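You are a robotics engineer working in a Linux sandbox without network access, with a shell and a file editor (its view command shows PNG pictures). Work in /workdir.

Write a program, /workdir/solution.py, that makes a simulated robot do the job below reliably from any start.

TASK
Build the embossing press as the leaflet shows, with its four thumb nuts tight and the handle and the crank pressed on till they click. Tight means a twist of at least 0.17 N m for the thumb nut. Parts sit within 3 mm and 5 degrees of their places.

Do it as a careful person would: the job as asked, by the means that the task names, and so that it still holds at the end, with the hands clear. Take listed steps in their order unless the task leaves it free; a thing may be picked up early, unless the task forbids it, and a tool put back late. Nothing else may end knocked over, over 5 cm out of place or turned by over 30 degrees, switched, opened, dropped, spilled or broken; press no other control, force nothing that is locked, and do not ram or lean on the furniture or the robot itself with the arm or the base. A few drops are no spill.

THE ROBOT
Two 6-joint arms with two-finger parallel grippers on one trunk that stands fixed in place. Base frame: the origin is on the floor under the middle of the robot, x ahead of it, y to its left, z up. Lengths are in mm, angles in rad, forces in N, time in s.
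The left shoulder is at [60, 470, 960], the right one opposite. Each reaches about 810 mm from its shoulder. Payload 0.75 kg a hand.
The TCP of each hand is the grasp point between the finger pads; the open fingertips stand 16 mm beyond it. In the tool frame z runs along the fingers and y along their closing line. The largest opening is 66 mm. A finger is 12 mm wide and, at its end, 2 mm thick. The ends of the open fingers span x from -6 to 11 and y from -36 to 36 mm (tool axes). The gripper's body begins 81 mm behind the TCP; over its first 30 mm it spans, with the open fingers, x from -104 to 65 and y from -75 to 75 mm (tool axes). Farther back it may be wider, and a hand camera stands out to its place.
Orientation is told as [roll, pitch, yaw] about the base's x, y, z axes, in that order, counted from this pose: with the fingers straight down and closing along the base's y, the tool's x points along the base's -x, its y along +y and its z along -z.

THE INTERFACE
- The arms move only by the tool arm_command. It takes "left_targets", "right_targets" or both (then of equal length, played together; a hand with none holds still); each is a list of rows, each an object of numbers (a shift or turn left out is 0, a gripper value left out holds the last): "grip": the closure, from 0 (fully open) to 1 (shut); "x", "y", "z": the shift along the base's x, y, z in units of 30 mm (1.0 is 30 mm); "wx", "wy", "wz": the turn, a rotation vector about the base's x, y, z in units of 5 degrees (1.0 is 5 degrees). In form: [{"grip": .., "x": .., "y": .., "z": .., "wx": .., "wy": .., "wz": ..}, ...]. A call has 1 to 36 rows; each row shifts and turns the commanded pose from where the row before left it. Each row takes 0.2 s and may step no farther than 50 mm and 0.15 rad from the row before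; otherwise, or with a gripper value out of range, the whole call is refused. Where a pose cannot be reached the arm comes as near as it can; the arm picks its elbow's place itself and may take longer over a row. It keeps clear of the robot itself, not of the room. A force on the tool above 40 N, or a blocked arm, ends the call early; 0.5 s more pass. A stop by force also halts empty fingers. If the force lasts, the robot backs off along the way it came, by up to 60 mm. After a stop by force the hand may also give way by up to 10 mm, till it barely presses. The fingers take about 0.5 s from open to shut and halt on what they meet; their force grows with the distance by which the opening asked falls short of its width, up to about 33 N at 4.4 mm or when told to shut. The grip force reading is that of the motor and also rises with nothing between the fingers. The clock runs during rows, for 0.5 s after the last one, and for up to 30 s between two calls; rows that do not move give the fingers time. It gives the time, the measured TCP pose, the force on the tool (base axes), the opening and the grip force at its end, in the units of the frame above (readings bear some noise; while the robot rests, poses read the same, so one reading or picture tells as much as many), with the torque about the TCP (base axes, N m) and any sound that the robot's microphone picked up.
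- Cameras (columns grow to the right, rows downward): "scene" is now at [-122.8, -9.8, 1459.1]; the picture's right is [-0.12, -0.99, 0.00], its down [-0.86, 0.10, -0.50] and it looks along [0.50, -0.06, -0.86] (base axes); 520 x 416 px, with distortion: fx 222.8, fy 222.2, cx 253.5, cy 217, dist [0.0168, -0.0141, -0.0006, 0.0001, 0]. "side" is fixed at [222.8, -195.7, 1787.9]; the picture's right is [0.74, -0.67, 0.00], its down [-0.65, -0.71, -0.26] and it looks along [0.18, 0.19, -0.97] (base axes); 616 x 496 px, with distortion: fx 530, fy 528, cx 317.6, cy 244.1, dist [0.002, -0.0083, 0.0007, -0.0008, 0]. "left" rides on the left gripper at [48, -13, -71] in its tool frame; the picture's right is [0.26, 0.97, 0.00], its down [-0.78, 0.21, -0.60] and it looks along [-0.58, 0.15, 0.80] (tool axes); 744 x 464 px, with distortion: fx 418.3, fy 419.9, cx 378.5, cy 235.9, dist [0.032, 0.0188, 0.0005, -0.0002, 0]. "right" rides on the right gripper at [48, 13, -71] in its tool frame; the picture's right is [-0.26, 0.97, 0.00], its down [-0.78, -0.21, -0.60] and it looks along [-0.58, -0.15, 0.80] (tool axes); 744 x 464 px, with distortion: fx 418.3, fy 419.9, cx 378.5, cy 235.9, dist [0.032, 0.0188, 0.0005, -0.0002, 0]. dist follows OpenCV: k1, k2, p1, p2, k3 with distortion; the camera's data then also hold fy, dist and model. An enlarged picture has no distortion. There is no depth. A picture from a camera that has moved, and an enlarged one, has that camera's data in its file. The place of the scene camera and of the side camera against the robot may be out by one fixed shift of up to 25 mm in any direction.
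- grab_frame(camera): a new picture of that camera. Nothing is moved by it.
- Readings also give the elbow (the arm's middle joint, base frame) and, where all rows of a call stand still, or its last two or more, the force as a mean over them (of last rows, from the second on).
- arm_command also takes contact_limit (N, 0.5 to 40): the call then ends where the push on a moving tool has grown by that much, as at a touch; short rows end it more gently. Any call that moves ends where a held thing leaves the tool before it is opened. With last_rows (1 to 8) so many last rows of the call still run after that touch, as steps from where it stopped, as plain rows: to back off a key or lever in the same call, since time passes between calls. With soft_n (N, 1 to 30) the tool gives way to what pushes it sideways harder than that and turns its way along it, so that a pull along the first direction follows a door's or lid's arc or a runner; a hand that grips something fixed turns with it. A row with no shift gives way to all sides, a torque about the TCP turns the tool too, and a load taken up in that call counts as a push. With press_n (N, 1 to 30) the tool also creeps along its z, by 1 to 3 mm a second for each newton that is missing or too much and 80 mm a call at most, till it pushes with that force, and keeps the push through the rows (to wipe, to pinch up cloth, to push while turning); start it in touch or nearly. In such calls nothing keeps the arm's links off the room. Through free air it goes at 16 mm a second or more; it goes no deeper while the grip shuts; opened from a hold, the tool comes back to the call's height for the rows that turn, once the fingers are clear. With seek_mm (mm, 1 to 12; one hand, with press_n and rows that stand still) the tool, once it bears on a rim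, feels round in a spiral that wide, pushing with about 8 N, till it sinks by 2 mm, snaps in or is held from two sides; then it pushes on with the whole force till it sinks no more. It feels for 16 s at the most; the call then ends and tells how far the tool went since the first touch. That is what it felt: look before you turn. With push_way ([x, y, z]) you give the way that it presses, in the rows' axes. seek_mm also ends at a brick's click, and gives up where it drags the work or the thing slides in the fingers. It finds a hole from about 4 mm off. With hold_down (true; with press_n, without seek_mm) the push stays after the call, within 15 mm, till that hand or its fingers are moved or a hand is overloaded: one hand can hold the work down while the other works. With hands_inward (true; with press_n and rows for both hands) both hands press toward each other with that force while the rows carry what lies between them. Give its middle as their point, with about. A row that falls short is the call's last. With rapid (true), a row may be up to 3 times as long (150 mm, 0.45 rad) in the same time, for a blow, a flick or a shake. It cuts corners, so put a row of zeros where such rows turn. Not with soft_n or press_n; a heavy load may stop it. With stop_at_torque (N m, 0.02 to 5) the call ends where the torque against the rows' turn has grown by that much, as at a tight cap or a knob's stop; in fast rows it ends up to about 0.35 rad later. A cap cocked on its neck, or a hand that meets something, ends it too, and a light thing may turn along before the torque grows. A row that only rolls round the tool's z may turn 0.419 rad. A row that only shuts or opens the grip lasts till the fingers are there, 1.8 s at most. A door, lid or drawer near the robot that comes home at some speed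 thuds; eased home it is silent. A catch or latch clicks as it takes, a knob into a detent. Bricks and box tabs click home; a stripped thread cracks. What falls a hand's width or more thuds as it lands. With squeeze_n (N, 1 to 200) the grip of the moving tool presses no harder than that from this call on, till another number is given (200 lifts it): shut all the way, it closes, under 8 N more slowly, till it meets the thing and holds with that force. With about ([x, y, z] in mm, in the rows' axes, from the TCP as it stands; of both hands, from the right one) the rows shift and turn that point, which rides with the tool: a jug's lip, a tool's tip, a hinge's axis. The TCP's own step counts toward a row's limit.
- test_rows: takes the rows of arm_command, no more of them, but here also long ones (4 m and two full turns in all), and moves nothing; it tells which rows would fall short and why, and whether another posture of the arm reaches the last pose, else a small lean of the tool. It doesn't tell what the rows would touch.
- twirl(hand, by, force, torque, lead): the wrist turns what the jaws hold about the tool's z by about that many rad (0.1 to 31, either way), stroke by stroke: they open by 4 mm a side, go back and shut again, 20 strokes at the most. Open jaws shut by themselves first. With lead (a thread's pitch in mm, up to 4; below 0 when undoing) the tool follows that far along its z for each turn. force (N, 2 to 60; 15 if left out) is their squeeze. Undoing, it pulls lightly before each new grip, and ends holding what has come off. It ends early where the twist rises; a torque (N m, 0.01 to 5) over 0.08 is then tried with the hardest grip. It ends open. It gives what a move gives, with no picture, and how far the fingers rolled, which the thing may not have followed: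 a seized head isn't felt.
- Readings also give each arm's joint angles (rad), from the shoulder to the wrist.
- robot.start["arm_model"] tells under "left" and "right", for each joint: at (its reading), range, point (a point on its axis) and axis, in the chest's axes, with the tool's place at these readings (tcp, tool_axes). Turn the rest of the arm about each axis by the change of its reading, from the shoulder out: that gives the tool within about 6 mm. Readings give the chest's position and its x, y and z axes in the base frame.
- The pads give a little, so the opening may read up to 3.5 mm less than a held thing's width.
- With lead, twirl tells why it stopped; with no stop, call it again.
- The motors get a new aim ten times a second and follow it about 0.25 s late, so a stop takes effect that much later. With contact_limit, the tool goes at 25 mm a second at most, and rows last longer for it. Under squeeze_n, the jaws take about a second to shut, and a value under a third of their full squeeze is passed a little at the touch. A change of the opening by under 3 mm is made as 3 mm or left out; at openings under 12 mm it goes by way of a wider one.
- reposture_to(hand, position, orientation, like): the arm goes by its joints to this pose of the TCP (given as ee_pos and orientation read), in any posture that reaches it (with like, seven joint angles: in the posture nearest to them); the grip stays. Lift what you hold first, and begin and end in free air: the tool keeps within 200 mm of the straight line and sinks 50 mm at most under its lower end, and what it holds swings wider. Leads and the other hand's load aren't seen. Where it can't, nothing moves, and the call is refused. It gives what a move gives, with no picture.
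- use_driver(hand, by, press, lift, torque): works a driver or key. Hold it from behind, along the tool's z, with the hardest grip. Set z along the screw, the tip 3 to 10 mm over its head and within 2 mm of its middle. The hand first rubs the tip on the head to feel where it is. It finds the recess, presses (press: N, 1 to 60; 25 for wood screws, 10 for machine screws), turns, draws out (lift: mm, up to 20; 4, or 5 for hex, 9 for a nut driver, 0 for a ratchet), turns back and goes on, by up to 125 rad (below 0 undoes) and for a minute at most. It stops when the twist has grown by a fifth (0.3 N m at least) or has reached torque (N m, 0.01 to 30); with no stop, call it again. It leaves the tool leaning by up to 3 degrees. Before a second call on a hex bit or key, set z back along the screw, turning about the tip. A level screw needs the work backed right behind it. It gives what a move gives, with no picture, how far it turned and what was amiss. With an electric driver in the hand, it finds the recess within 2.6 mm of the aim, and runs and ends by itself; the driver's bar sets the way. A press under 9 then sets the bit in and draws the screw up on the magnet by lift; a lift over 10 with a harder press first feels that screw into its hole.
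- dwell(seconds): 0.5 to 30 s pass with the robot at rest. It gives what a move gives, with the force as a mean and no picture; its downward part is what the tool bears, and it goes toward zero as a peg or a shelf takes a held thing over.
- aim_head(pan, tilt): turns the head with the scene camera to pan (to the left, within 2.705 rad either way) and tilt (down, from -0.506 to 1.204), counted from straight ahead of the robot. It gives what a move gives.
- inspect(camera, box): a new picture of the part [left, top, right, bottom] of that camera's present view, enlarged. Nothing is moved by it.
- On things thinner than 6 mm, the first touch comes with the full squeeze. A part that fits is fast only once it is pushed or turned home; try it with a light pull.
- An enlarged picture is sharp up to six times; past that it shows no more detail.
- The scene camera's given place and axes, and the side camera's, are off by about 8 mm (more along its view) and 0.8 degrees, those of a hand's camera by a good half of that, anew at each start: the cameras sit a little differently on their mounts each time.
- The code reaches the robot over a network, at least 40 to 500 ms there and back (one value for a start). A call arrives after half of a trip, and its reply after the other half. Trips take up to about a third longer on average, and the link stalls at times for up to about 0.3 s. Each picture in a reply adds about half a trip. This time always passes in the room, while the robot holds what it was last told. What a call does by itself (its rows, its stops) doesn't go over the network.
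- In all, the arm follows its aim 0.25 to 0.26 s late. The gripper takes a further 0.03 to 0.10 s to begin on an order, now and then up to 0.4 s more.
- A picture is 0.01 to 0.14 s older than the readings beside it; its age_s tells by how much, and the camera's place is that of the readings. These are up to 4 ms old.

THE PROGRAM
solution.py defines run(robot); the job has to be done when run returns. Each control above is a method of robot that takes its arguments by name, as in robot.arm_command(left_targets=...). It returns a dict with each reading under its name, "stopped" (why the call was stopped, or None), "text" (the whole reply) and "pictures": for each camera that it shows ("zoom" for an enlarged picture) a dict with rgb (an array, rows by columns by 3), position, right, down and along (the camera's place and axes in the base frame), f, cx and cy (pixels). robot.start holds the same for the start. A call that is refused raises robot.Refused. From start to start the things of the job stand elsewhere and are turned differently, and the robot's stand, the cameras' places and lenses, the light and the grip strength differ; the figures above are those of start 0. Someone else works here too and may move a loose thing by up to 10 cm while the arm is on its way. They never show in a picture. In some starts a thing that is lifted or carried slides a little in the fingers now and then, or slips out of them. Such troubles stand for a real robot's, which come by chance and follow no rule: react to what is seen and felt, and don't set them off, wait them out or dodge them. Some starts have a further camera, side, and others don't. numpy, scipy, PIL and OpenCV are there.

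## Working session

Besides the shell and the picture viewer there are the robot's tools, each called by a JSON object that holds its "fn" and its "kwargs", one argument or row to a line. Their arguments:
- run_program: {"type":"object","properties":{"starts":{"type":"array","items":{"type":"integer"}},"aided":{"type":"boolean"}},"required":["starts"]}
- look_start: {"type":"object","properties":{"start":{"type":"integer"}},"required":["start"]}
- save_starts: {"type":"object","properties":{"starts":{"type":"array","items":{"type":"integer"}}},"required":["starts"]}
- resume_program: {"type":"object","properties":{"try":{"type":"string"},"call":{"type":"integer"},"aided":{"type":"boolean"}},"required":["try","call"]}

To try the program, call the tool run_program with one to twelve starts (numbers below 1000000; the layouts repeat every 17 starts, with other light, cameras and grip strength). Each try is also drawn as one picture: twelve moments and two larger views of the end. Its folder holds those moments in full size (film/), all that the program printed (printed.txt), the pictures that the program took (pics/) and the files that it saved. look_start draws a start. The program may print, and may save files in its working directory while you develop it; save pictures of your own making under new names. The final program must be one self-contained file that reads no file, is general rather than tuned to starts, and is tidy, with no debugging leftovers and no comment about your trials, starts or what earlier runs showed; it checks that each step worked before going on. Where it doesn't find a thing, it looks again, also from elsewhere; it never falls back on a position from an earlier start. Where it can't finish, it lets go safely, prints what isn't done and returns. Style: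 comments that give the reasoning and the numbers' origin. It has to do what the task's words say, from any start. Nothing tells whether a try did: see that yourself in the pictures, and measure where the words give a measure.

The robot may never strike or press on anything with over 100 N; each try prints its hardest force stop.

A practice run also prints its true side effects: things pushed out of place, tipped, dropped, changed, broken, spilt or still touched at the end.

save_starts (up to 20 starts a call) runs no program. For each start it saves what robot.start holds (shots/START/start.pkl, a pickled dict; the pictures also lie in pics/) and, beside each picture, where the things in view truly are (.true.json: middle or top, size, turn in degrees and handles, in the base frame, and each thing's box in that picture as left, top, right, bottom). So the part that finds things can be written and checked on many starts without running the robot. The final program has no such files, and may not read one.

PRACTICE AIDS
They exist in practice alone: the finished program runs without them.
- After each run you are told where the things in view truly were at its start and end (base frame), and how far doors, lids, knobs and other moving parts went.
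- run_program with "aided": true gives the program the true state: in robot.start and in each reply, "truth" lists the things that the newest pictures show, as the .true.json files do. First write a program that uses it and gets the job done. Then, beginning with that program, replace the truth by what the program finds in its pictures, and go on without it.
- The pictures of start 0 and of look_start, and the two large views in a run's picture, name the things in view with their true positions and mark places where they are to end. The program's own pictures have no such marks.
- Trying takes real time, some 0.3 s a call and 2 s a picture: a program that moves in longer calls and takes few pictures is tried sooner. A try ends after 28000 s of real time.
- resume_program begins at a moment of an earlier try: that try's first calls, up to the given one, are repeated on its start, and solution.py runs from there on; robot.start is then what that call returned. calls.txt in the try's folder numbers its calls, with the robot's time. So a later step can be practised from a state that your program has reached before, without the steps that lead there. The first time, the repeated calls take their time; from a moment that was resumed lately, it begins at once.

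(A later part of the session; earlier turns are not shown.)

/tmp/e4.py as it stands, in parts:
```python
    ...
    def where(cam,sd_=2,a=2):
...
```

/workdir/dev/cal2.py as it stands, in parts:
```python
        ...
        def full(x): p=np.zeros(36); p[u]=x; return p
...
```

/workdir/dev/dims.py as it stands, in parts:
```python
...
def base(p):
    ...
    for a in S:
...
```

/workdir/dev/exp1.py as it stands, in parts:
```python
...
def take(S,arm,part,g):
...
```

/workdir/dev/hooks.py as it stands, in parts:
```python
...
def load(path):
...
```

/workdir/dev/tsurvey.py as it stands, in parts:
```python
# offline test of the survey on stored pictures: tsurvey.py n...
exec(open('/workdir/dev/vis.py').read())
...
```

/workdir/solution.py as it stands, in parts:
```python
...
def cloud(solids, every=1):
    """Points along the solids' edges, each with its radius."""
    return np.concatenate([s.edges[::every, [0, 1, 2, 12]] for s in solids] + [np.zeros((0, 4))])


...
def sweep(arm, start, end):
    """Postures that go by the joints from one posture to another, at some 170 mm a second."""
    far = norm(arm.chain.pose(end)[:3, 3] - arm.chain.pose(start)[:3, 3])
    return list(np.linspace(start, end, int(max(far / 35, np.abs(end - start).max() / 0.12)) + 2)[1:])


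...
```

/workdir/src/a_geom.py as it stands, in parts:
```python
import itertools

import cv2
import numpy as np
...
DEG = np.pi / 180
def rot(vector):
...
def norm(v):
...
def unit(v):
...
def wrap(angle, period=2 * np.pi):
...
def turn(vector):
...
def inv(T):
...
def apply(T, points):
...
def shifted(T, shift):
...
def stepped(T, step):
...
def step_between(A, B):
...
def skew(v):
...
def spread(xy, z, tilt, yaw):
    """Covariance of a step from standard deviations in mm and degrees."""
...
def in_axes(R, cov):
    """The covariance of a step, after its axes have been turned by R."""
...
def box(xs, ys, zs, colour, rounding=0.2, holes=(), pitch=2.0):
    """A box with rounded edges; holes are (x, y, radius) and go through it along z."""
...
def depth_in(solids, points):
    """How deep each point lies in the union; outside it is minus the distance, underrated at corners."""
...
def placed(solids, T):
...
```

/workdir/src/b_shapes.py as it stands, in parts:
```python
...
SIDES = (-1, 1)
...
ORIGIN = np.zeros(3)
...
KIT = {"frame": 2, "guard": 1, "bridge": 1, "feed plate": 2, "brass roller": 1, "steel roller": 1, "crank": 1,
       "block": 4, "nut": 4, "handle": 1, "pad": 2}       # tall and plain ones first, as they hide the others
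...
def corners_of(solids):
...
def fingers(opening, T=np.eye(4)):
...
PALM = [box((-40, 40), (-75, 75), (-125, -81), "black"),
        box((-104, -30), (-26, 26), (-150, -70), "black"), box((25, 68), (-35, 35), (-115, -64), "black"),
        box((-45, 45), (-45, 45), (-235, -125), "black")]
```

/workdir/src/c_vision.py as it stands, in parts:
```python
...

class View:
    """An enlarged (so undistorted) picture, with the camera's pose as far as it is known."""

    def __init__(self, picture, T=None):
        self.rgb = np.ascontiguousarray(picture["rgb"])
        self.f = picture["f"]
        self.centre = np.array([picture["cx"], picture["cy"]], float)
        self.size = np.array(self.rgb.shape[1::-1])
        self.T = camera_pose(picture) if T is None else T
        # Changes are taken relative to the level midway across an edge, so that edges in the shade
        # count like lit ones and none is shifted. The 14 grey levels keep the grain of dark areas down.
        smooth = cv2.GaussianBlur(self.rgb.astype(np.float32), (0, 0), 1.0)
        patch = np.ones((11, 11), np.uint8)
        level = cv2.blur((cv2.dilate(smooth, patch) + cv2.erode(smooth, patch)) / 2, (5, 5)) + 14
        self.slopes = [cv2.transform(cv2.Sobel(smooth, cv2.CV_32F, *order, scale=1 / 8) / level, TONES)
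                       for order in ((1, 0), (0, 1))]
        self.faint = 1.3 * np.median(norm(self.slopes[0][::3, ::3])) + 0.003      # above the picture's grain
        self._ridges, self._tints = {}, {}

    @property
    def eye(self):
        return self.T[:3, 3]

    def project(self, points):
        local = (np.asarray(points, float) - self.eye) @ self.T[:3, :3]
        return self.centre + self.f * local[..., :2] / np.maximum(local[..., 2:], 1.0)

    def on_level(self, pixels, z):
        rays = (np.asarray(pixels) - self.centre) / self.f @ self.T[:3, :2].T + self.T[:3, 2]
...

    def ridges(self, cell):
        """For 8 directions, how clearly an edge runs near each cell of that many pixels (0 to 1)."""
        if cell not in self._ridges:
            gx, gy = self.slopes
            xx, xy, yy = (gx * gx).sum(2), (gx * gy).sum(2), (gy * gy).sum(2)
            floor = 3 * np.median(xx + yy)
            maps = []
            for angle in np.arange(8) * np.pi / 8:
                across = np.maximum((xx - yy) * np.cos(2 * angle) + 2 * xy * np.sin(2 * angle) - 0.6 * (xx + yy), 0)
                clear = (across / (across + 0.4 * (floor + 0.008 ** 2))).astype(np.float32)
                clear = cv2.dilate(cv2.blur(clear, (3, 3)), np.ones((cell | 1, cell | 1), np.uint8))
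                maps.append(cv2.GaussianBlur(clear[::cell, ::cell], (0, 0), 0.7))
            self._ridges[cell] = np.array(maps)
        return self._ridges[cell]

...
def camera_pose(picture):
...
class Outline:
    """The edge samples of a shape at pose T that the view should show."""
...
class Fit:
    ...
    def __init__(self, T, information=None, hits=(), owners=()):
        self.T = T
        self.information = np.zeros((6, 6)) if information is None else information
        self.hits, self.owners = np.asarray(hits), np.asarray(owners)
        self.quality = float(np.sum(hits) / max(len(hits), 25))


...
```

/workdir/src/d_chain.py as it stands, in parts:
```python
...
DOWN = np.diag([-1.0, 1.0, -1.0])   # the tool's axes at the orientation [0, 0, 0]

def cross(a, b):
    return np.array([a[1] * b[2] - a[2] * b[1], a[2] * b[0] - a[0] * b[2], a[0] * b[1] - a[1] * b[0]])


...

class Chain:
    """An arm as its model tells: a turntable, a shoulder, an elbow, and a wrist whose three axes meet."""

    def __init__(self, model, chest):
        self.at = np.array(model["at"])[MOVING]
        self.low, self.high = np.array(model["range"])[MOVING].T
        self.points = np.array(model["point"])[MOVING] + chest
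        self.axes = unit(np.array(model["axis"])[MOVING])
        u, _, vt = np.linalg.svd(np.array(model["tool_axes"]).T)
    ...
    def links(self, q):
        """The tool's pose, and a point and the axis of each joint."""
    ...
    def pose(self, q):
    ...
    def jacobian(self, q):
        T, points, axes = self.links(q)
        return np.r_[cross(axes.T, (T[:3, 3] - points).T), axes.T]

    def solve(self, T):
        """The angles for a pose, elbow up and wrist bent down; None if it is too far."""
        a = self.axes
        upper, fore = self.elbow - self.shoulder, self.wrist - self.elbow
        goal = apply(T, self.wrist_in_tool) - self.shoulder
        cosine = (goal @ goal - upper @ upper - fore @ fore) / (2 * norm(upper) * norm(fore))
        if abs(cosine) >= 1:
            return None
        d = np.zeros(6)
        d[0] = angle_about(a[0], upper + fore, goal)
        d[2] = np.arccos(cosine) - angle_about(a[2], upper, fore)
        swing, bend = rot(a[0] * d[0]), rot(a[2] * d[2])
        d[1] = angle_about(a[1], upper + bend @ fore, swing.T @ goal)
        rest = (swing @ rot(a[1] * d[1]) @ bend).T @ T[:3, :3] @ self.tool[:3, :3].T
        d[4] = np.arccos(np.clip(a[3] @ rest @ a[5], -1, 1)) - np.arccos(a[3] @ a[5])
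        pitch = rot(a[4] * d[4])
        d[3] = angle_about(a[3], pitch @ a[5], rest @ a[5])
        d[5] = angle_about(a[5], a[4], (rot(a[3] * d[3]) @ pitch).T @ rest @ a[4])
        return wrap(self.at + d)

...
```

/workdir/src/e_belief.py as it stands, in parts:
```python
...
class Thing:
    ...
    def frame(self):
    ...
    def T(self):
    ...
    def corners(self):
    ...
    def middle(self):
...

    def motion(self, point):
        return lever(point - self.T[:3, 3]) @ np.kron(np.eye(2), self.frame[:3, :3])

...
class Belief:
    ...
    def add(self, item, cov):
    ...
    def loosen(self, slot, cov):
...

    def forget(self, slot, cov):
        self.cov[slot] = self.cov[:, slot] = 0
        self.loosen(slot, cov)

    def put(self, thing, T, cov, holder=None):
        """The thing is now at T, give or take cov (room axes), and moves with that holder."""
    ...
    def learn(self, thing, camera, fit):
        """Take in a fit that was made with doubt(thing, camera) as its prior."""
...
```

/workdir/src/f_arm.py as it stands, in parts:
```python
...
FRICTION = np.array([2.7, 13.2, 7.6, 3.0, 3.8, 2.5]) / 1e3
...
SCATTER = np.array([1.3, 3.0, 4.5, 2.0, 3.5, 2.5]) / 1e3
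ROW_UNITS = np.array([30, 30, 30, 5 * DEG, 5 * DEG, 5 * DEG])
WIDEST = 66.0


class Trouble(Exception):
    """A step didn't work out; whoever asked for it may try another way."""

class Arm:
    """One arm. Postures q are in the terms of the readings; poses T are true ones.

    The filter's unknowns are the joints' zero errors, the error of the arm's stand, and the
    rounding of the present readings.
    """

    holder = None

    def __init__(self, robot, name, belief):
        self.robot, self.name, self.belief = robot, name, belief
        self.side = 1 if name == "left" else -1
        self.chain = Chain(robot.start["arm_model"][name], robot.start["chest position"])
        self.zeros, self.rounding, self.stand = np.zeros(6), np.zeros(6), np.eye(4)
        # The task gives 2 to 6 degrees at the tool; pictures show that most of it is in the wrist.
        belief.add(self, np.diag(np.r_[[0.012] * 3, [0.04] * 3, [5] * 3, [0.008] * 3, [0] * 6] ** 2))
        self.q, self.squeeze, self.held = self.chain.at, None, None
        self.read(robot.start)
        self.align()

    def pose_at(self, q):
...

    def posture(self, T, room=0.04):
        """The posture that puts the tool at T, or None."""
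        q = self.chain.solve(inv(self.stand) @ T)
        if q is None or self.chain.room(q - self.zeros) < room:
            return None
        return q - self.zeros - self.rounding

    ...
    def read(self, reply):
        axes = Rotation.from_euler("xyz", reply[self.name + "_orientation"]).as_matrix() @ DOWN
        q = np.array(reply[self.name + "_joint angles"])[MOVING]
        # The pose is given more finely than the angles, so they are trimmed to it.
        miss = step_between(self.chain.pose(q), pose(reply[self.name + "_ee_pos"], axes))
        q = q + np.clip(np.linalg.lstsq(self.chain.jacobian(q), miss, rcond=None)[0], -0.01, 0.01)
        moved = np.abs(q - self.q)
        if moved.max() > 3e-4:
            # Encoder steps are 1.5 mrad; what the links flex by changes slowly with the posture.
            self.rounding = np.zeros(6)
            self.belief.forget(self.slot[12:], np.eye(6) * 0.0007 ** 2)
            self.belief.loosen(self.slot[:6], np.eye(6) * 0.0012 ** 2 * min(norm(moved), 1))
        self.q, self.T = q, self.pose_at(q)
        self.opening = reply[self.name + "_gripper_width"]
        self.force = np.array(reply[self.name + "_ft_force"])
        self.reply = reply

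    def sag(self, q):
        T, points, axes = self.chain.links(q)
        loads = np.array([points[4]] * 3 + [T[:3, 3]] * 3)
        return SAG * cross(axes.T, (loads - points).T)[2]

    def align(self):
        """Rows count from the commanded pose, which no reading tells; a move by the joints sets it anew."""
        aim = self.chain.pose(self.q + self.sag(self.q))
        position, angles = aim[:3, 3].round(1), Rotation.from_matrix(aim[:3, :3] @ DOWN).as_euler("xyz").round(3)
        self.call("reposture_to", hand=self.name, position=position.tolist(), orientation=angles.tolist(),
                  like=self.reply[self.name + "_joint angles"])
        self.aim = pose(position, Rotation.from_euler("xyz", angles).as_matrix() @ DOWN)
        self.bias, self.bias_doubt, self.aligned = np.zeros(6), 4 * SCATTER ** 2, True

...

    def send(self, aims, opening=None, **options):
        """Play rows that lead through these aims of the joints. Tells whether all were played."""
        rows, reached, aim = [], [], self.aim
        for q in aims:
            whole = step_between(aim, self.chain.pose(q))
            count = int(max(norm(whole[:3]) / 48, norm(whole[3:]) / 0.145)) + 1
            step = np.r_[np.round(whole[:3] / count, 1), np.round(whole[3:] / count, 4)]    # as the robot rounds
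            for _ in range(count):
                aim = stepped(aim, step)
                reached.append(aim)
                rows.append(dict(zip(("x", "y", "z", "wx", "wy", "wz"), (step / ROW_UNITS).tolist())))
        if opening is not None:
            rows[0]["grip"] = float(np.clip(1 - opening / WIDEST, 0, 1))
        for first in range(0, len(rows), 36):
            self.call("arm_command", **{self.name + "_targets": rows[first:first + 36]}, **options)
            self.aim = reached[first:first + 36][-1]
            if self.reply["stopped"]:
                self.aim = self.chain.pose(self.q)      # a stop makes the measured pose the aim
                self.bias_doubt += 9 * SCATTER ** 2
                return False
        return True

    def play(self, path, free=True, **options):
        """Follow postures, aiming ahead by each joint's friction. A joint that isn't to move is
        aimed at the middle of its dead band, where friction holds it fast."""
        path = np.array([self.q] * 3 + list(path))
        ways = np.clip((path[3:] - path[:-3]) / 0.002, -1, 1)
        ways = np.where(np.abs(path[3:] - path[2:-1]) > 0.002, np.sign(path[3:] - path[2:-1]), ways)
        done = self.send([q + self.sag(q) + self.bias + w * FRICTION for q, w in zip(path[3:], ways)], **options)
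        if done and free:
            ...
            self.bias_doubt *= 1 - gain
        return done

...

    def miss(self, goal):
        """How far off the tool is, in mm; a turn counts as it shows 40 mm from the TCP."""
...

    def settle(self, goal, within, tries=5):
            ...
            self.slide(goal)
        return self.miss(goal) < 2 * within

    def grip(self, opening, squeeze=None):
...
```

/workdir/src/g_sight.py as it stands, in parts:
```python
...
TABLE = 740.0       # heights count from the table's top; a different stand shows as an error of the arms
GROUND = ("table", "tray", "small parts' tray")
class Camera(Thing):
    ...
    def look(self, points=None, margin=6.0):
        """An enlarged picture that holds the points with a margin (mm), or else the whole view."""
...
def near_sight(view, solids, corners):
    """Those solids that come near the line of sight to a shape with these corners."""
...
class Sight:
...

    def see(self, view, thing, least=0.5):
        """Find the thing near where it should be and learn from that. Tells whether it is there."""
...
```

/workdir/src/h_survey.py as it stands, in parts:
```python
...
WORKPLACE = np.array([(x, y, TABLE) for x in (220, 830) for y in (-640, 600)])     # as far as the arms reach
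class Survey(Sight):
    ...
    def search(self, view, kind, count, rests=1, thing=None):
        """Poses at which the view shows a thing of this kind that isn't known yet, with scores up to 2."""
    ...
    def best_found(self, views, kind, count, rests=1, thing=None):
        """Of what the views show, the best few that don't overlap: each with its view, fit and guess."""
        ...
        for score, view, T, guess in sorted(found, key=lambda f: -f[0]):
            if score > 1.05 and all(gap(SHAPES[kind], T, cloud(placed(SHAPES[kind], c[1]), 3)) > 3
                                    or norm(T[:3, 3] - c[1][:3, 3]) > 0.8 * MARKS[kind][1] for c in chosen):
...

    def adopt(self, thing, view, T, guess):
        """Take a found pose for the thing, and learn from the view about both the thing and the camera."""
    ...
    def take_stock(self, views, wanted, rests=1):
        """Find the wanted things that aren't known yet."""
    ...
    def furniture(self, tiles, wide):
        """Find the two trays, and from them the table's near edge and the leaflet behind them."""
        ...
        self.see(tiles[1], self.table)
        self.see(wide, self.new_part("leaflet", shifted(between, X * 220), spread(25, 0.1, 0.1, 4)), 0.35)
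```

```bash
cd /workdir && cp src/d_chain.py /tmp/d_old.py && python - <<'E'
s=open('src/d_chain.py').read()
a=s.index('def cross('); b=s.index('class Chain')
s=s[:a]+'''def spun(axis, angles, vectors):
    """Vectors turned about one axis, each by its angle."""
    along = (vectors @ axis)[..., None] * axis
    return along + (vectors - along) * np.cos(angles)[..., None] - vectors @ skew(axis) * np.sin(angles)[..., None]


def angle_about(axis, a, b):
    return np.arctan2(-(a @ skew(axis) * b).sum(-1), (a * b).sum(-1) - (a @ axis) * (b @ axis))


'''+s[b:]
s=s.replace("np.r_[cross(axes.T, (T[:3, 3] - points).T), axes.T]","np.c_[np.cross(axes, T[:3, 3] - points), axes].T")
a=s.index('    def solve(')
s=s[:a]+'''    def solve(self, T):
        """The angles, elbow up and wrist bent down, for one pose or many; and the room (rad) that
        each posture has to a joint's end, a stretched elbow or a straight wrist."""
        a = self.axes
        upper, fore = self.elbow - self.shoulder, self.wrist - self.elbow
        goal = T[..., :3, :3] @ self.wrist_in_tool + T[..., :3, 3] - self.shoulder
        cosine = (norm(goal) ** 2 - upper @ upper - fore @ fore) / (2 * norm(upper) * norm(fore))
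        swing = angle_about(a[0], upper + fore, goal)
        bend = np.arccos(np.clip(cosine, -1, 1)) - angle_about(a[2], upper, fore)
        lift = angle_about(a[1], upper + spun(a[2], bend, fore), spun(a[0], -swing, goal))
        across, along = (spun(a[2], -bend, spun(a[1], -lift, spun(a[0], -swing, T[..., :3, :3] @ (axis @ self.tool[:3, :3]))))
                         for axis in a[4:])
        pitch = np.arccos(np.clip(along @ a[3], -1, 1)) - np.arccos(a[3] @ a[5])
        twist = angle_about(a[3], spun(a[4], pitch, a[5]), along)
        roll = angle_about(a[5], a[4], spun(a[4], -pitch, spun(a[3], -twist, across)))
        q = wrap(self.at + np.stack([swing, lift, bend, twist, pitch, roll], -1))
        room = np.minimum(q - np.maximum(self.low, (-9, -9, 0.2, -9, 0.15, -9)), self.high - q).min(-1)
        return q, np.where(cosine < 1, room, -1)
'''
open('src/d_chain.py','w').write(s)
E
cat > /tmp/t1.py <<'E'
exec(open('/workdir/dev/vis.py').read())
import time
st=pickle.load(open('/workdir/shots/5/start.pkl','rb')); c=Chain(st['arm_model']['left'],st['chest position']); print(c.low,c.high,c.shoulder,c.wrist_in_tool)
Q=np.random.uniform([-1,-.5,.3,-1,.3,-3],[1,.8,2,1,1.9,3],(1000,6)); T=np.array([c.pose(q) for q in Q]); t=time.time(); q,r=c.solve(T); print(np.abs(q-Q).max(),time.time()-t); t=time.time()
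for x in T: c.solve(x)
print(time.time()-t)
for e in (0,.1,.2,.24,.3): print(e,norm(c.links(np.array([0,0,e,0,1,0]))[1][4]-c.shoulder))
E
python /tmp/t1.py; grep -h "   !" runs/0[2-3]*/log.txt | sed 's/^\[[^]]*\]//' | sed 's/[0-9.]\+/N/g' | cut -c1-330 | sort | uniq -c | sort -rn | head -14
```

```text
[-3.05 -1.82  0.03 -3.05 -1.83 -3.05] [3.05 1.22 3.11 3.05 2.2  3.05] [ 60. 470. 960.] [  -0.13    0.01 -199.73]
3.622505336771857 0.0019948482513427734
0.24322080612182617
0 603.0005599583255
0.1 605.2074498050197
0.2 605.9017771011324
0.24 605.7554744335063
0.3 605.0818059054221
     60     ! arm_command None stops so far: N, the hardest at N N
      5     ! arm_command stopped in row N (left hand): the arm was blocked (hand on the other arm); the commanded pose is now the measured one stopped in row N (left hand): the arm was blocked (hand on the other arm); the commanded pose is now the measured one
      2     ! twirl the jaws are shut, and hold nothing fingers rolled: N | strokes: N | stopped: the jaws are shut, and hold nothing
      2     ! arm_command stopped in row N (left hand): the held thing left the tool; the commanded pose is now the measured one stopped in row N (left hand): the held thing left the tool; the commanded pose is now the measured one
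      1     ! twirl the grip shut on nothing fingers rolled: N | strokes: N | stopped: the grip shut on nothing
      1     ! arm_command stopped in row N (right hand): the force on the tool passed its limit at N N (the readings are from after the stop); the commanded pose is now the measured one stops so far: N, the hardest at N N | stopped in row N (right hand): the force on the tool passed its limit at N N (the readings are from after the stop
      1     ! arm_command stopped in row N (left hand): the torque grew by the amount asked; the commanded pose is now the measured one stopped in row N (left hand): the torque grew by the amount asked; the commanded pose is now the measured one
```

```bash
cd /workdir && cat runs/0{19,2*,3*}_start5/log.txt | python -c "
import sys,re,collections,numpy as np
d=collections.defaultdict(list)
for l in sys.stdin:
    m=re.search(r'fit (\w) (.*) q ([\d.]+) n (\d+).* ([\d.]+)s$',l)
    if m and int(m[4])>40: d[m[2]].append((float(m[3]),float(m[5])))
for k,v in d.items(): v=np.array(v); print(k,len(v),np.percentile(v[:,0],[2,10,50,90]).round(2),v[:,1].mean().round(2))
"; grep -h "blocked\|passed its" runs/0*/log.txt | cut -c1-600 | sort -u -k5,12 | head -3; cat runs/038_start5/log.txt | grep -v " fit " | cut -c1-200 | sed -n 2,16p
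```

```text
base 129 [0.65 0.71 0.8  0.86] 0.09
frame 112 [0.76 0.82 0.88 0.93] 0.02
fingers 4 [0.81 0.81 0.83 0.88] 0.1
block 49 [0.67 0.86 0.91 0.95] 0.04
steel roller 23 [0.74 0.78 0.85 0.89] 0.15
brass roller 9 [0.76 0.77 0.81 0.84] 0.13
pad 46 [0.64 0.78 0.9  0.95] 0.07
guard 11 [0.7  0.71 0.88 0.9 ] 0.03
feed plate 17 [0.62 0.76 0.92 0.98] 0.08
bridge 40 [0.76 0.81 0.89 0.95] 0.1
nut 54 [0.3  0.32 0.74 0.92] 0.06
[89 124s]    ! arm_command stopped in row 1 (left hand): the arm was blocked (hand on the other arm); the commanded pose is now the measured one stopped in row 1 (left hand): the arm was blocked (hand on the other arm); the commanded pose is now the measured one
[23 56s]    ! arm_command stopped in row 10 (left hand): the arm was blocked (hand on the other arm); the commanded pose is now the measured one stopped in row 10 (left hand): the arm was blocked (hand on the other arm); the commanded pose is now the measured one
[87 121s]    ! arm_command stopped in row 16 (left hand): the arm was blocked (hand on the other arm); the commanded pose is now the measured one stopped in row 16 (left hand): the arm was blocked (hand on the other arm); the commanded pose is now the measured one
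[844 1210s] base [358.4 -14.5] -0.2
[848 1215s] watch [327.5 215.  962.9] 27.53646723326567
[849 1219s] travel 10 0.0s [-1.3 -0.3  1.7 -0.2 -0.3 -0.3]
[850 1222s] travel 8 0.0s [-1.1  3.2  3.   0.5 -0.4  0.3]
[857 1229s] shut  F [-1.  -3.5  0.5] [0.09, 0.11, 0.02] w 43.5 30.9
[858 1230s] turn [ 1.8  1.6 -0.   0.4  0.1 -7.8] F [ 5.5 11.4 -1.7] [-0.09, 0.08, -1.18] w 45.1 31.0
[859 1232s] turn [ 1.7  0.3  0.   0.5  0.2 -8.7] F [4.2 9.1 0.4] [-0.03, 0.14, -1.32] w 48.0 30.7
[860 1234s] turn [  6.6  -4.4  -0.2   0.2   0.1 -11.9] F [4.3 7.9 1.1] [-0.07, 0.06, -1.75] w 49.3 30.7
[860 1234s] 0, in run
    goal=flat_pose(*(T[:2,3]+(np.array([360,-20])-T[:2,3])*k/8),740,k/8*122*DEG); R.slide(goal@g.T,free=False); st(R,'turn',goal@g.T)
                                                                                  ~~~~~~~^^^^^^^^^^^^^^^^^^^^^
  File "solution.py", line 863, in slide
    raise Trouble(f"the {self.name} arm doesn't reach")
<run_path>.Trouble: the right arm doesn't reach
```

```bash
cd /workdir && python - <<'E'
s=open('src/f_arm.py').read()
s=s.replace('''ROW_UNITS =''','''STIFFNESS = np.array([50, 265, 190, 55, 37, 9.5]) * 1e3      # N mm a rad, from the joints' lag under load
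ROW_UNITS =''',1)
s=s.replace('''WIDEST = 66.0
''','''WIDEST, FULL_SQUEEZE = 66.0, 200
''',1)
s=s.replace('''class Arm:''','''class Stopped(Trouble):
    """A move was cut short."""


class Arm:''',1)
a=s.index('    def posture('); b=s.index('    def motion(')
s=s[:a]+'''    def postures(self, T):
        """The postures that put the tool at these poses, and the room that each has."""
        return self.chain.solve(inv(self.stand) @ T, self.zeros + self.rounding)

    def reaches(self, T, room=0.03):
        return self.postures(T)[1].min() > room

'''+s[b:]
s=s.replace("SAG * cross(axes.T, (loads - points).T)[2]","SAG * np.cross(axes, loads - points)[:, 2]")
s=s.replace('''        self.reply = reply

''','''        self.twist = np.array(reply[self.name + "_wrist_torque"]) @ -axes[:, 2]
        self.reply = reply

''',1)
s=s.replace('''        self.q, self.squeeze, self.held = self.chain.at, None, None
        self.read(robot.start)
        self.align()
''','''        self.q, self.squeeze, self.held, self.clicks = self.chain.at, None, None, 0
        self.read(robot.start)
        self.lose_aim()
        self.align()
''')
a=s.index('    def align('); b=s.index('    def send(')
s=s[:a]+'''    def lose_aim(self):
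        self.aim, self.aligned = self.chain.pose(self.q), False
        self.bias, self.bias_doubt = np.zeros(6), 9 * SCATTER ** 2

    def align(self):
        """Rows count from the commanded pose, which no reading tells; a move by the joints sets it anew."""
        aim = self.chain.pose(self.q + self.sag(self.q))
        position, angles = aim[:3, 3].round(1), Rotation.from_matrix(aim[:3, :3] @ DOWN).as_euler("xyz").round(3)
        with suppress(Trouble):     # it is refused too near to things, and then waits for another time
            self.call("reposture_to", hand=self.name, position=position.tolist(), orientation=angles.tolist(),
                      like=self.reply[self.name + "_joint angles"])
            self.aim = pose(position, Rotation.from_euler("xyz", angles).as_matrix() @ DOWN)
            self.bias, self.bias_doubt, self.aligned = np.zeros(6), 4 * SCATTER ** 2, True

    def call(self, control, **arguments):
        try:
            self.read(getattr(self.robot, control)(**arguments))
        except self.robot.Refused as refusal:
            raise Trouble(f"the {self.name} arm refused: {refusal}") from None
        self.clicks += "click" in self.reply["text"]
        if self.reply["stopped"]:
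            self.lose_aim()         # a stop makes the measured pose the commanded one
            raise Stopped(self.reply["stopped"])

'''+s[b:]
s=s.replace(" of the joints. Tells whether all were played."," of the joints.")
a=s.index('            if self.reply["stopped"]:\n                self.aim'); b=s.index('    def play(')
s=s[:a]+'\n'+s[b:]
a=s.index('    def play('); b=s.index('    def miss(')
s=s[:a]+'''    def play(self, path, free=True, push=ORIGIN, **options):
        """Follow postures, aiming ahead by each joint's friction and by its lag under the push (N).
        A joint that isn't to move is aimed at the middle of its dead band, where friction holds it."""
        path = np.array([self.q] * 3 + list(path))
        ways = np.clip((path[3:] - path[:-3]) / 0.002, -1, 1)
        ways = np.where(np.abs(path[3:] - path[2:-1]) > 0.002, np.sign(path[3:] - path[2:-1]), ways)
        self.send([q + self.sag(q) + self.bias + way * FRICTION + push @ self.chain.jacobian(q)[:3] / STIFFNESS
                   for q, way in zip(path[3:], ways)], **options)
        if free:        # what is left over in free air is the arm's own error
            self.bias_doubt += SCATTER ** 2 * (0.1 + 3 * min(norm(path[-1] - path[0]), 1))
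            gain = np.abs(ways[-1]) * self.bias_doubt / (self.bias_doubt + SCATTER ** 2)
            self.bias = np.clip(self.bias + gain * (path[-1] - self.q), -0.03, 0.03)
            self.bias_doubt *= 1 - gain

    def relax(self):
        self.play([self.q], free=False)

    def line(self, goal, start=None, pitch=12.0, room=0.0):
        """Postures along the straight way to a pose, about pitch mm apart; None if out of reach."""
        start = self.T if start is None else start
        whole = step_between(start, goal)
        count = int(max(norm(whole[:3]), 200 * norm(whole[3:])) / pitch) + 1
        path, rooms = self.postures(np.array([stepped(start, whole * i / count) for i in range(count + 1)]))
        return list(path[1:]) if rooms[1:].min() > room and np.abs(np.diff(path, axis=0)).max() < 1 else None

    def slide(self, goal, pitch=12.0, **options):
        path = self.line(goal, pitch=pitch, room=-0.1)
        if path is None:
            raise Trouble(f"the {self.name} arm doesn't reach")
        self.play(path, **options)

'''+s[b:]
s=s.replace("        return self.miss(goal) < 2 * within\n","")
open('src/f_arm.py','w').write(s)

s=open('src/d_chain.py').read()
s=s.replace("def solve(self, T):","def solve(self, T, zeros=0.0):").replace("q = wrap(self.at + np.stack","q = wrap(self.at - zeros + np.stack")
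open('src/d_chain.py','w').write(s)
s=open('src/a_geom.py').read()
s=s.replace("import itertools\n","import itertools\nfrom contextlib import suppress\n")
open('src/a_geom.py','w').write(s)

s=open('src/c_vision.py').read()
a=s.index('class View:'); b=s.index('        # Changes are taken relative'); c=s.index('    @property\n    def eye'); d=s.index('    def ridges(')
s=s[:a]+'''class Pinhole:
    def __init__(self, T, f, centre, size):
        self.T, self.f, self.centre, self.size = T, f, np.array(centre, float), np.array(size)

'''+s[c:d]+'''
class View(Pinhole):
    """An enlarged (so undistorted) picture, with the camera's pose as far as it is known."""

    def __init__(self, picture, T):
        super().__init__(T, picture["f"], (picture["cx"], picture["cy"]), picture["rgb"].shape[1::-1])
        self.rgb = np.ascontiguousarray(picture["rgb"])
'''+s[b:c]+s[d:]
s=s.replace('''        self.quality = float(np.sum(hits) / max(len(hits), 25))''','''        self.quality = float(np.sum(hits) / max(len(hits), 25))''')
open('src/c_vision.py','w').write(s)

s=open('src/e_belief.py').read()
s=s.replace('''    def forget(self''','''    def unsettle(self, thing, cov):
        """The thing may have moved by about that much (room axes)."""
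        self.loosen(thing.slot, in_axes(thing.frame.T, cov))

    def forget(self''',1)
open('src/e_belief.py','w').write(s)

s=open('src/g_sight.py').read()
a=s.index('    def see(self')
s=s[:a]+'''    def see(self, view, thing, *moves, mover=None, least=0.55):
        """Find the thing near where it should be, and learn from that. Tells whether it is there.

        The moves are covariances of ever larger shifts that it (or the mover that carries it) may
        have made. A right fit finds some 80 % of the edges; below that the next one is tried.
        """
        before, best, cov = self.belief.cov, None, None
        for move in moves or [np.zeros((6, 6))]:
            self.belief.cov = before.copy()
            self.belief.unsettle(mover or thing, move)
            fit = self.fit(view, thing)
            if best is None or fit.quality > best.quality + 0.05:
                best, cov = fit, self.belief.cov
            if best.quality > 0.78 or len(fit.hits) < 40:
                break
        self.belief.cov = cov if best.quality >= least else before
        if best.quality >= least:
            self.belief.learn(thing, view.camera, best)
        return best.quality >= least
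'''
open('src/g_sight.py','w').write(s)
s=open('src/h_survey.py').read()
s=s.replace("spread(25, 0.1, 0.1, 4)), 0.35)","spread(25, 0.1, 0.1, 4)), least=0.35)")
s=s.replace("if score > 1.05 and all(","if score > (1.25 if kind in (\"nut\", \"feed plate\") else 1.1) and all(")
open('src/h_survey.py','w').write(s)
s=open('dev/tsurvey.py').read(); open('dev/tsurvey.py','w').write(s.replace("View(p)","View(p,camera_pose(p))"))
E
cat > src/i_plan.py <<'E'


# ----------------------------------------------------------------------------------------------
# Moving about without touching anything, and finding places to look from.
# ----------------------------------------------------------------------------------------------

# The robot's own deck, and the end of the workplace on the right, where a wall is near.
ROOM = [box((-200, 185), (-700, 700), (500, 835), "black", pitch=60),
        box((-200, 1000), (-900, -640), (500, 1600), "white", pitch=60)]
# A hand as a few balls (middle and radius), which is enough to keep the two arms apart.
HAND_BALLS = np.array([(3, 0, -10, 38), (0, 0, -55, 60), (0, 45, -100, 50), (0, -45, -100, 50), (-70, 0, -110, 55),
                       (45, 0, -90, 45), (0, 0, -160, 55)], float)
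NUDGED, SHOVED = spread(0.4, 0.02, 0.02, 0.25), spread(3, 0.05, 0.05, 2.5)     # of a thing that stands level


def cloud(solids, every=1):
    """Points along the solids' edges, each with its radius."""
    return np.concatenate([s.edges[::every, [0, 1, 2, 12]] for s in solids] + [np.zeros((0, 4))])


def gap(solids, T, points):
    """The least distance (negative: overlap) between solids at pose T and a cloud, up to 25 mm."""
    local, least = apply(inv(T), points[:, :3]), 25.0
    for solid in solids:
        near = ((local > solid.corners.min(0) - 40) & (local < solid.corners.max(0) + 40)).all(1)
        if near.any():
            least = min(least, (-depth_in([solid], local[near]) - points[near, 3]).min())
    return least


class Obstacles:
    def __init__(self, solids):
        self.solids, self.points = solids, cloud(solids, 2)
        self.lows, self.highs = (np.array([end(s.corners, 0) for s in solids]) for end in (np.min, np.max))

    def clearance(self, movers, T):
        """How near the movers, given in the axes of T, come to these solids or the table."""
        points = cloud(movers, 2)
        points[:, :3] = apply(T, points[:, :3])
        low, high = points[:, :3].min(0) - 40, points[:, :3].max(0) + 40
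        near = itertools.compress(self.solids, ((self.highs > low) & (self.lows < high)).all(1))
        return min(apply(T, corners_of(movers))[:, 2].min() - TABLE, gap(near, np.eye(4), points),
                   gap(movers, T, self.points[((self.points[:, :3] > low) & (self.points[:, :3] < high)).all(1)]))


def balls(arm, q):
    T, joints, _ = arm.chain.links(q + arm.zeros)
    limbs = np.r_[np.linspace(joints[1], joints[2], 5), np.linspace(joints[2], joints[4], 7)]
    return np.r_[np.c_[apply(T, HAND_BALLS[:, :3]), HAND_BALLS[:, 3]], np.c_[limbs, np.full(len(limbs), 55)]]


def apart(first, second):
    return (norm(first[:, None, :3] - second[:, :3]) - first[:, None, 3] - second[:, 3]).min()


def backed(T, distance):
    return T @ pose(-Z * distance)


def lean_of(T):
    return np.arccos(np.clip(-T[..., 2, 2], -1, 1))


def within_reach(arm, T):
    """The pose, moved toward the shoulder or away from it as far as is needed to reach it."""
    inward = unit((arm.chain.shoulder - backed(T, 200)[:3, 3]) * (1, 1, 0))
    poses = np.array([shifted(T, inward * d) for d in sorted(range(-100, 200, 10), key=abs)])
    return poses[np.argmax(arm.postures(poses)[1] > 0.02)]


def strain(q, room):
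    """A cost for postures in which fine moves are poor: near an end, or with the forearm rolled over."""
    return np.where(room > 0.05, 10 * np.maximum(0.3 - room, 0) + 2 * np.maximum(np.abs(q[..., 3]) - 1.6, 0), np.inf)


def sweep(arm, start, end):
    """Postures that go by the joints from one posture to another, at some 170 mm a second."""
    far = norm(arm.chain.pose(end)[:3, 3] - arm.chain.pose(start)[:3, 3])
    return list(np.linspace(start, end, int(max(far / 35, np.abs(end - start).max() / 0.13)) + 2))


class Mover(Survey):
    def other(self, arm):
        return self.arms[arm is self.arms[0]]

    def obstacles(self, *but):
        return Obstacles([s for part in self.parts if part not in (self.table, *but) for s in part.body] + ROOM)

    def route(self, arm, goal, opening):
        """The clearest way to the goal, and by how many mm it lacks room: direct if that is free,
        else rising first and coming down at the end."""
        movers = fingers(opening) + PALM + (placed(arm.held.solids, arm.held.local) if arm.held else [])
        obstacles, others = self.obstacles(arm.held), balls(self.other(arm), self.other(arm).q)

        def room(q):
            return min(obstacles.clearance(movers, arm.pose_at(q)), apart(balls(arm, q), others))

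        ends = [(T[:3, 3], room(arm.postures(T)[0]) - 1.5) for T in (arm.T, goal)]
        low, high = sorted((arm.T[2, 3], goal[2, 3]))
        best = (np.inf, None)
        for height in (low, high + 25, high + 70, high + 120, high + 190):
            over = [within_reach(arm, shifted(T, Z * (height - T[2, 3]))) if T[2, 3] < height else T for T in (arm.T, goal)]
            up, down = arm.line(over[0], pitch=25, room=-0.1), arm.line(goal, over[1], pitch=20, room=-0.1)
            if up is None or down is None:
                continue
            path, lack = up + sweep(arm, up[-1], arm.postures(over[1])[0]) + down, 0
            # A moving arm trails and cuts corners, so it wants 18 mm of room except near the two ends.
            for q in path:
                place = arm.pose_at(q)[:3, 3]
                lack = max(lack, min(18, *(slack + 0.15 * norm(place - end) for end, slack in ends)) - room(q))
                if lack >= best[0]:
                    break
            else:
                best = (lack, path)
            if lack == 0:
                break
        return best

    def travel(self, arm, goal, opening=None):
        """Bring the tool to a pose through free air; the other arm makes way if need be."""
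        if not arm.reaches(goal, 0.0):
            raise Trouble(f"the {arm.name} arm doesn't reach")
        other, widest = self.other(arm), max(arm.opening, opening or 0)
        if apart(balls(arm, arm.postures(goal)[0]), balls(other, other.q)) < 15:
            self.park(other)
        lack, path = self.route(arm, goal, widest)
        if lack > 6 and not other.busy and self.base is not None:
            arm.busy, was_busy = True, arm.busy
            with suppress(Trouble):
                self.park(other)
            arm.busy = was_busy
            lack, path = self.route(arm, goal, widest)
        if lack > 13:
            raise Trouble(f"the {arm.name} arm has no free way")
        arm.play(path, opening=opening)
        if not arm.aligned:
            arm.align()

    def park(self, arm):
        """Beside the head camera's view of the table, and high above all that is on it."""
        goal = pose((300, arm.side * 400, 1080), DOWN)
        if arm.busy:
            raise Trouble("the arms are in each other's way")
        if arm.miss(goal) > 20:
            self.travel(arm, goal)

    def eye_poses(self, arm, point, distance, elevations):
        """Tool poses all round from which the hand's camera looks at the point between its open fingers."""
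        rolls = np.array([turn(Z * roll * DEG) @ turn(-X * 0.15) @ inv(arm.camera.local) for roll in range(0, 360, 15)])
        for elevation, azimuth in itertools.product(elevations, range(0, 360, 15)):
            along = rot(Z * azimuth * DEG) @ rot(Y * elevation * DEG) @ X
            right = unit(np.cross(along, Z))
            poses = pose(point - distance * along, np.c_[right, np.cross(along, right), along]) @ rolls
            costs = strain(*arm.postures(poses)) + 2 * lean_of(poses)
            if costs.min() < 2.6:
                yield poses[costs.argmin()]

    def watch(self, arm, point, things, distance=270, elevations=(26, 38, 50), facing=ORIGIN, shun=()):
        """Put the hand's camera where it sees most of the things, across the other hand's line of
        sight and along the facing direction, and clear of the postures that the other arm will take."""
        other, camera = self.other(arm), arm.camera
        obstacles, hand = self.obstacles(), fingers(WIDEST) + PALM
        others = np.concatenate([balls(other, q) for q in (other.q, *shun)])
        scored = []
        for T in self.eye_poses(arm, point, distance, elevations):
            q = arm.postures(T)[0]
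            if T[2, 3] < TABLE + 60 or apart(balls(arm, q), others) < 30 or obstacles.clearance(hand, T) < 20:
                continue
            lens = Pinhole(T @ camera.local, camera.f, camera.centre, camera.size)
            sight = unit(point - lens.eye)
            score = (0.6 * abs(sight @ facing) - 0.5 * abs(sight @ unit(point - other.camera.T[:3, 3])) + 0.4 * sight[2]
                     - 0.04 * np.abs(q - arm.q).max())
            scored.append((score, T, lens))
        if not scored:
            raise Trouble(f"the {arm.name} hand finds no place to look from")
        blinds = fingers(other.opening, other.T) + placed(PALM, other.T)
        screens = [blinds + [s for part in self.parts if part is not thing and part.kind not in GROUND for s in part.body]
                   for thing in things]

        def worth(score, _, lens):
            shares = [len(Outline(lens, t.solids, t.T, near_sight(lens, s, t.corners), 10 ** 6).points) / len(cloud(t.solids))
                      for t, s in zip(things, screens)]
            return score + 2.5 * np.mean(np.sqrt(shares))

        goal = max(sorted(scored, key=lambda s: -s[0])[:12], key=lambda s: worth(*s))[1]
        if arm.miss(goal) > 20 or apart(balls(arm, arm.q), others) < 20 or arm.opening < WIDEST - 5:
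            self.travel(arm, goal, WIDEST)

    def look_down(self, arm, point, distance, roll=0.0, lean=0.0):
        """Put the hand's camera over the point, the hand leaning no more than its reach asks."""
        outward = point - arm.chain.shoulder
        obstacles = self.obstacles()
        for angle in np.arange(lean, 1.2, 0.1):
            T = pose(axes=rot(Z * np.arctan2(outward[1], outward[0])) @ rot(-Y * angle) @ DOWN @ rot(Z * roll))
            T = shifted(T, point - apply(T @ arm.camera.local, distance * unit((0, -0.15, 1))))
            if arm.reaches(T, 0.15) and obstacles.clearance(fingers(WIDEST) + PALM, T) > 20:
                return self.travel(arm, T, WIDEST)
        raise Trouble(f"the {arm.name} hand finds no place to look from")

    def tiles(self):
        """The workplace in three overlapping pictures of about 1 mm a pixel."""
        return [self.head.look(np.array([(500, y + side * 285, TABLE) for side in SIDES])) for y in (270, -50, -370)]

    def survey(self):
        """Calibrate the hands' cameras, find everything, then calibrate the arms on the base."""
        for arm in self.arms:       # the fingers' outlines against the bright wall tell where the camera sits
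            self.travel(arm, pose((520, arm.side * 330, 1180), rot(-1.1 * Y) @ DOWN))
            for opening in (WIDEST, 20):
                arm.grip(opening)
                arm.fingers.solids = fingers(arm.opening)
                self.see(arm.camera.look(), arm.fingers)
            arm.grip(WIDEST)
            self.park(arm)
        self.robot.aim_head(pan=0.0, tilt=0.9)
        picture = self.robot.grab_frame(camera="scene")["pictures"]["scene"]
        self.head = self.belief.add(Camera(self.robot, "scene", picture, camera_pose(picture)), spread(14, 16, 0.6, 0.6))
        tiles, wide = self.tiles(), self.head.look(np.r_[WORKPLACE, WORKPLACE[2:] + Z * 300])
        for views in (tiles[1:2], tiles, [wide]):
            self.take_stock(views, {"base": 1})
        if not self.parts:
            raise Trouble("the base isn't in sight")
        self.base = self.parts[0]
        self.furniture(tiles, wide)
        for views, rests in ((tiles[::2], 1), (tiles, 5)):
            self.take_stock(views, KIT, rests)
        for arm in self.arms:
            for roll, lean in ((0, 0), (1.2, 0.3), (-1.2, 0)):
                with suppress(Trouble):
                    self.look_down(arm, apply(self.base.T, Z * 30), 290, roll, lean)
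                    self.check_base(arm)
            self.park(arm)

    def check_base(self, arm, *moves):
        if not self.see(arm.camera.look(), self.base, *moves):
            self.refind(self.base)

    def refind(self, part):
        """Look for a part that isn't where it was thought to be: round that place, then all over
        the table, then with the hands' cameras behind the press and the trays' tall parts."""
        was = np.r_[part.middle[:2], TABLE + 20]
        self.belief.put(part, pose(-Z * 1e4), np.eye(6))      # out of everything's way while it is missing
        for arm in self.arms:
            self.park(arm)
        for views in self.searching_views(was):
            for found in self.best_found(views, part.kind, 1, 5, part):
                return self.adopt(part, *found)
        raise Trouble(f"the {part.kind} is nowhere to be seen")

    def searching_views(self, place):
        yield [self.head.look(place[None], 130)]
        yield self.tiles()
        for point in (place, self.base.T[:3, 3] + X * 110):
            for arm in sorted(self.arms, key=lambda a: norm(a.chain.shoulder - point)):
                with suppress(Trouble):
                    self.look_down(arm, point, 360)
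                    yield [arm.camera.look()]
E
sed -i 's/self.q, self.squeeze, self.held, self.clicks = self.chain.at, None, None, 0/self.q, self.squeeze, self.held, self.busy, self.clicks = self.chain.at, None, None, False, 0/' src/f_arm.py
```

```text
(no output)
```

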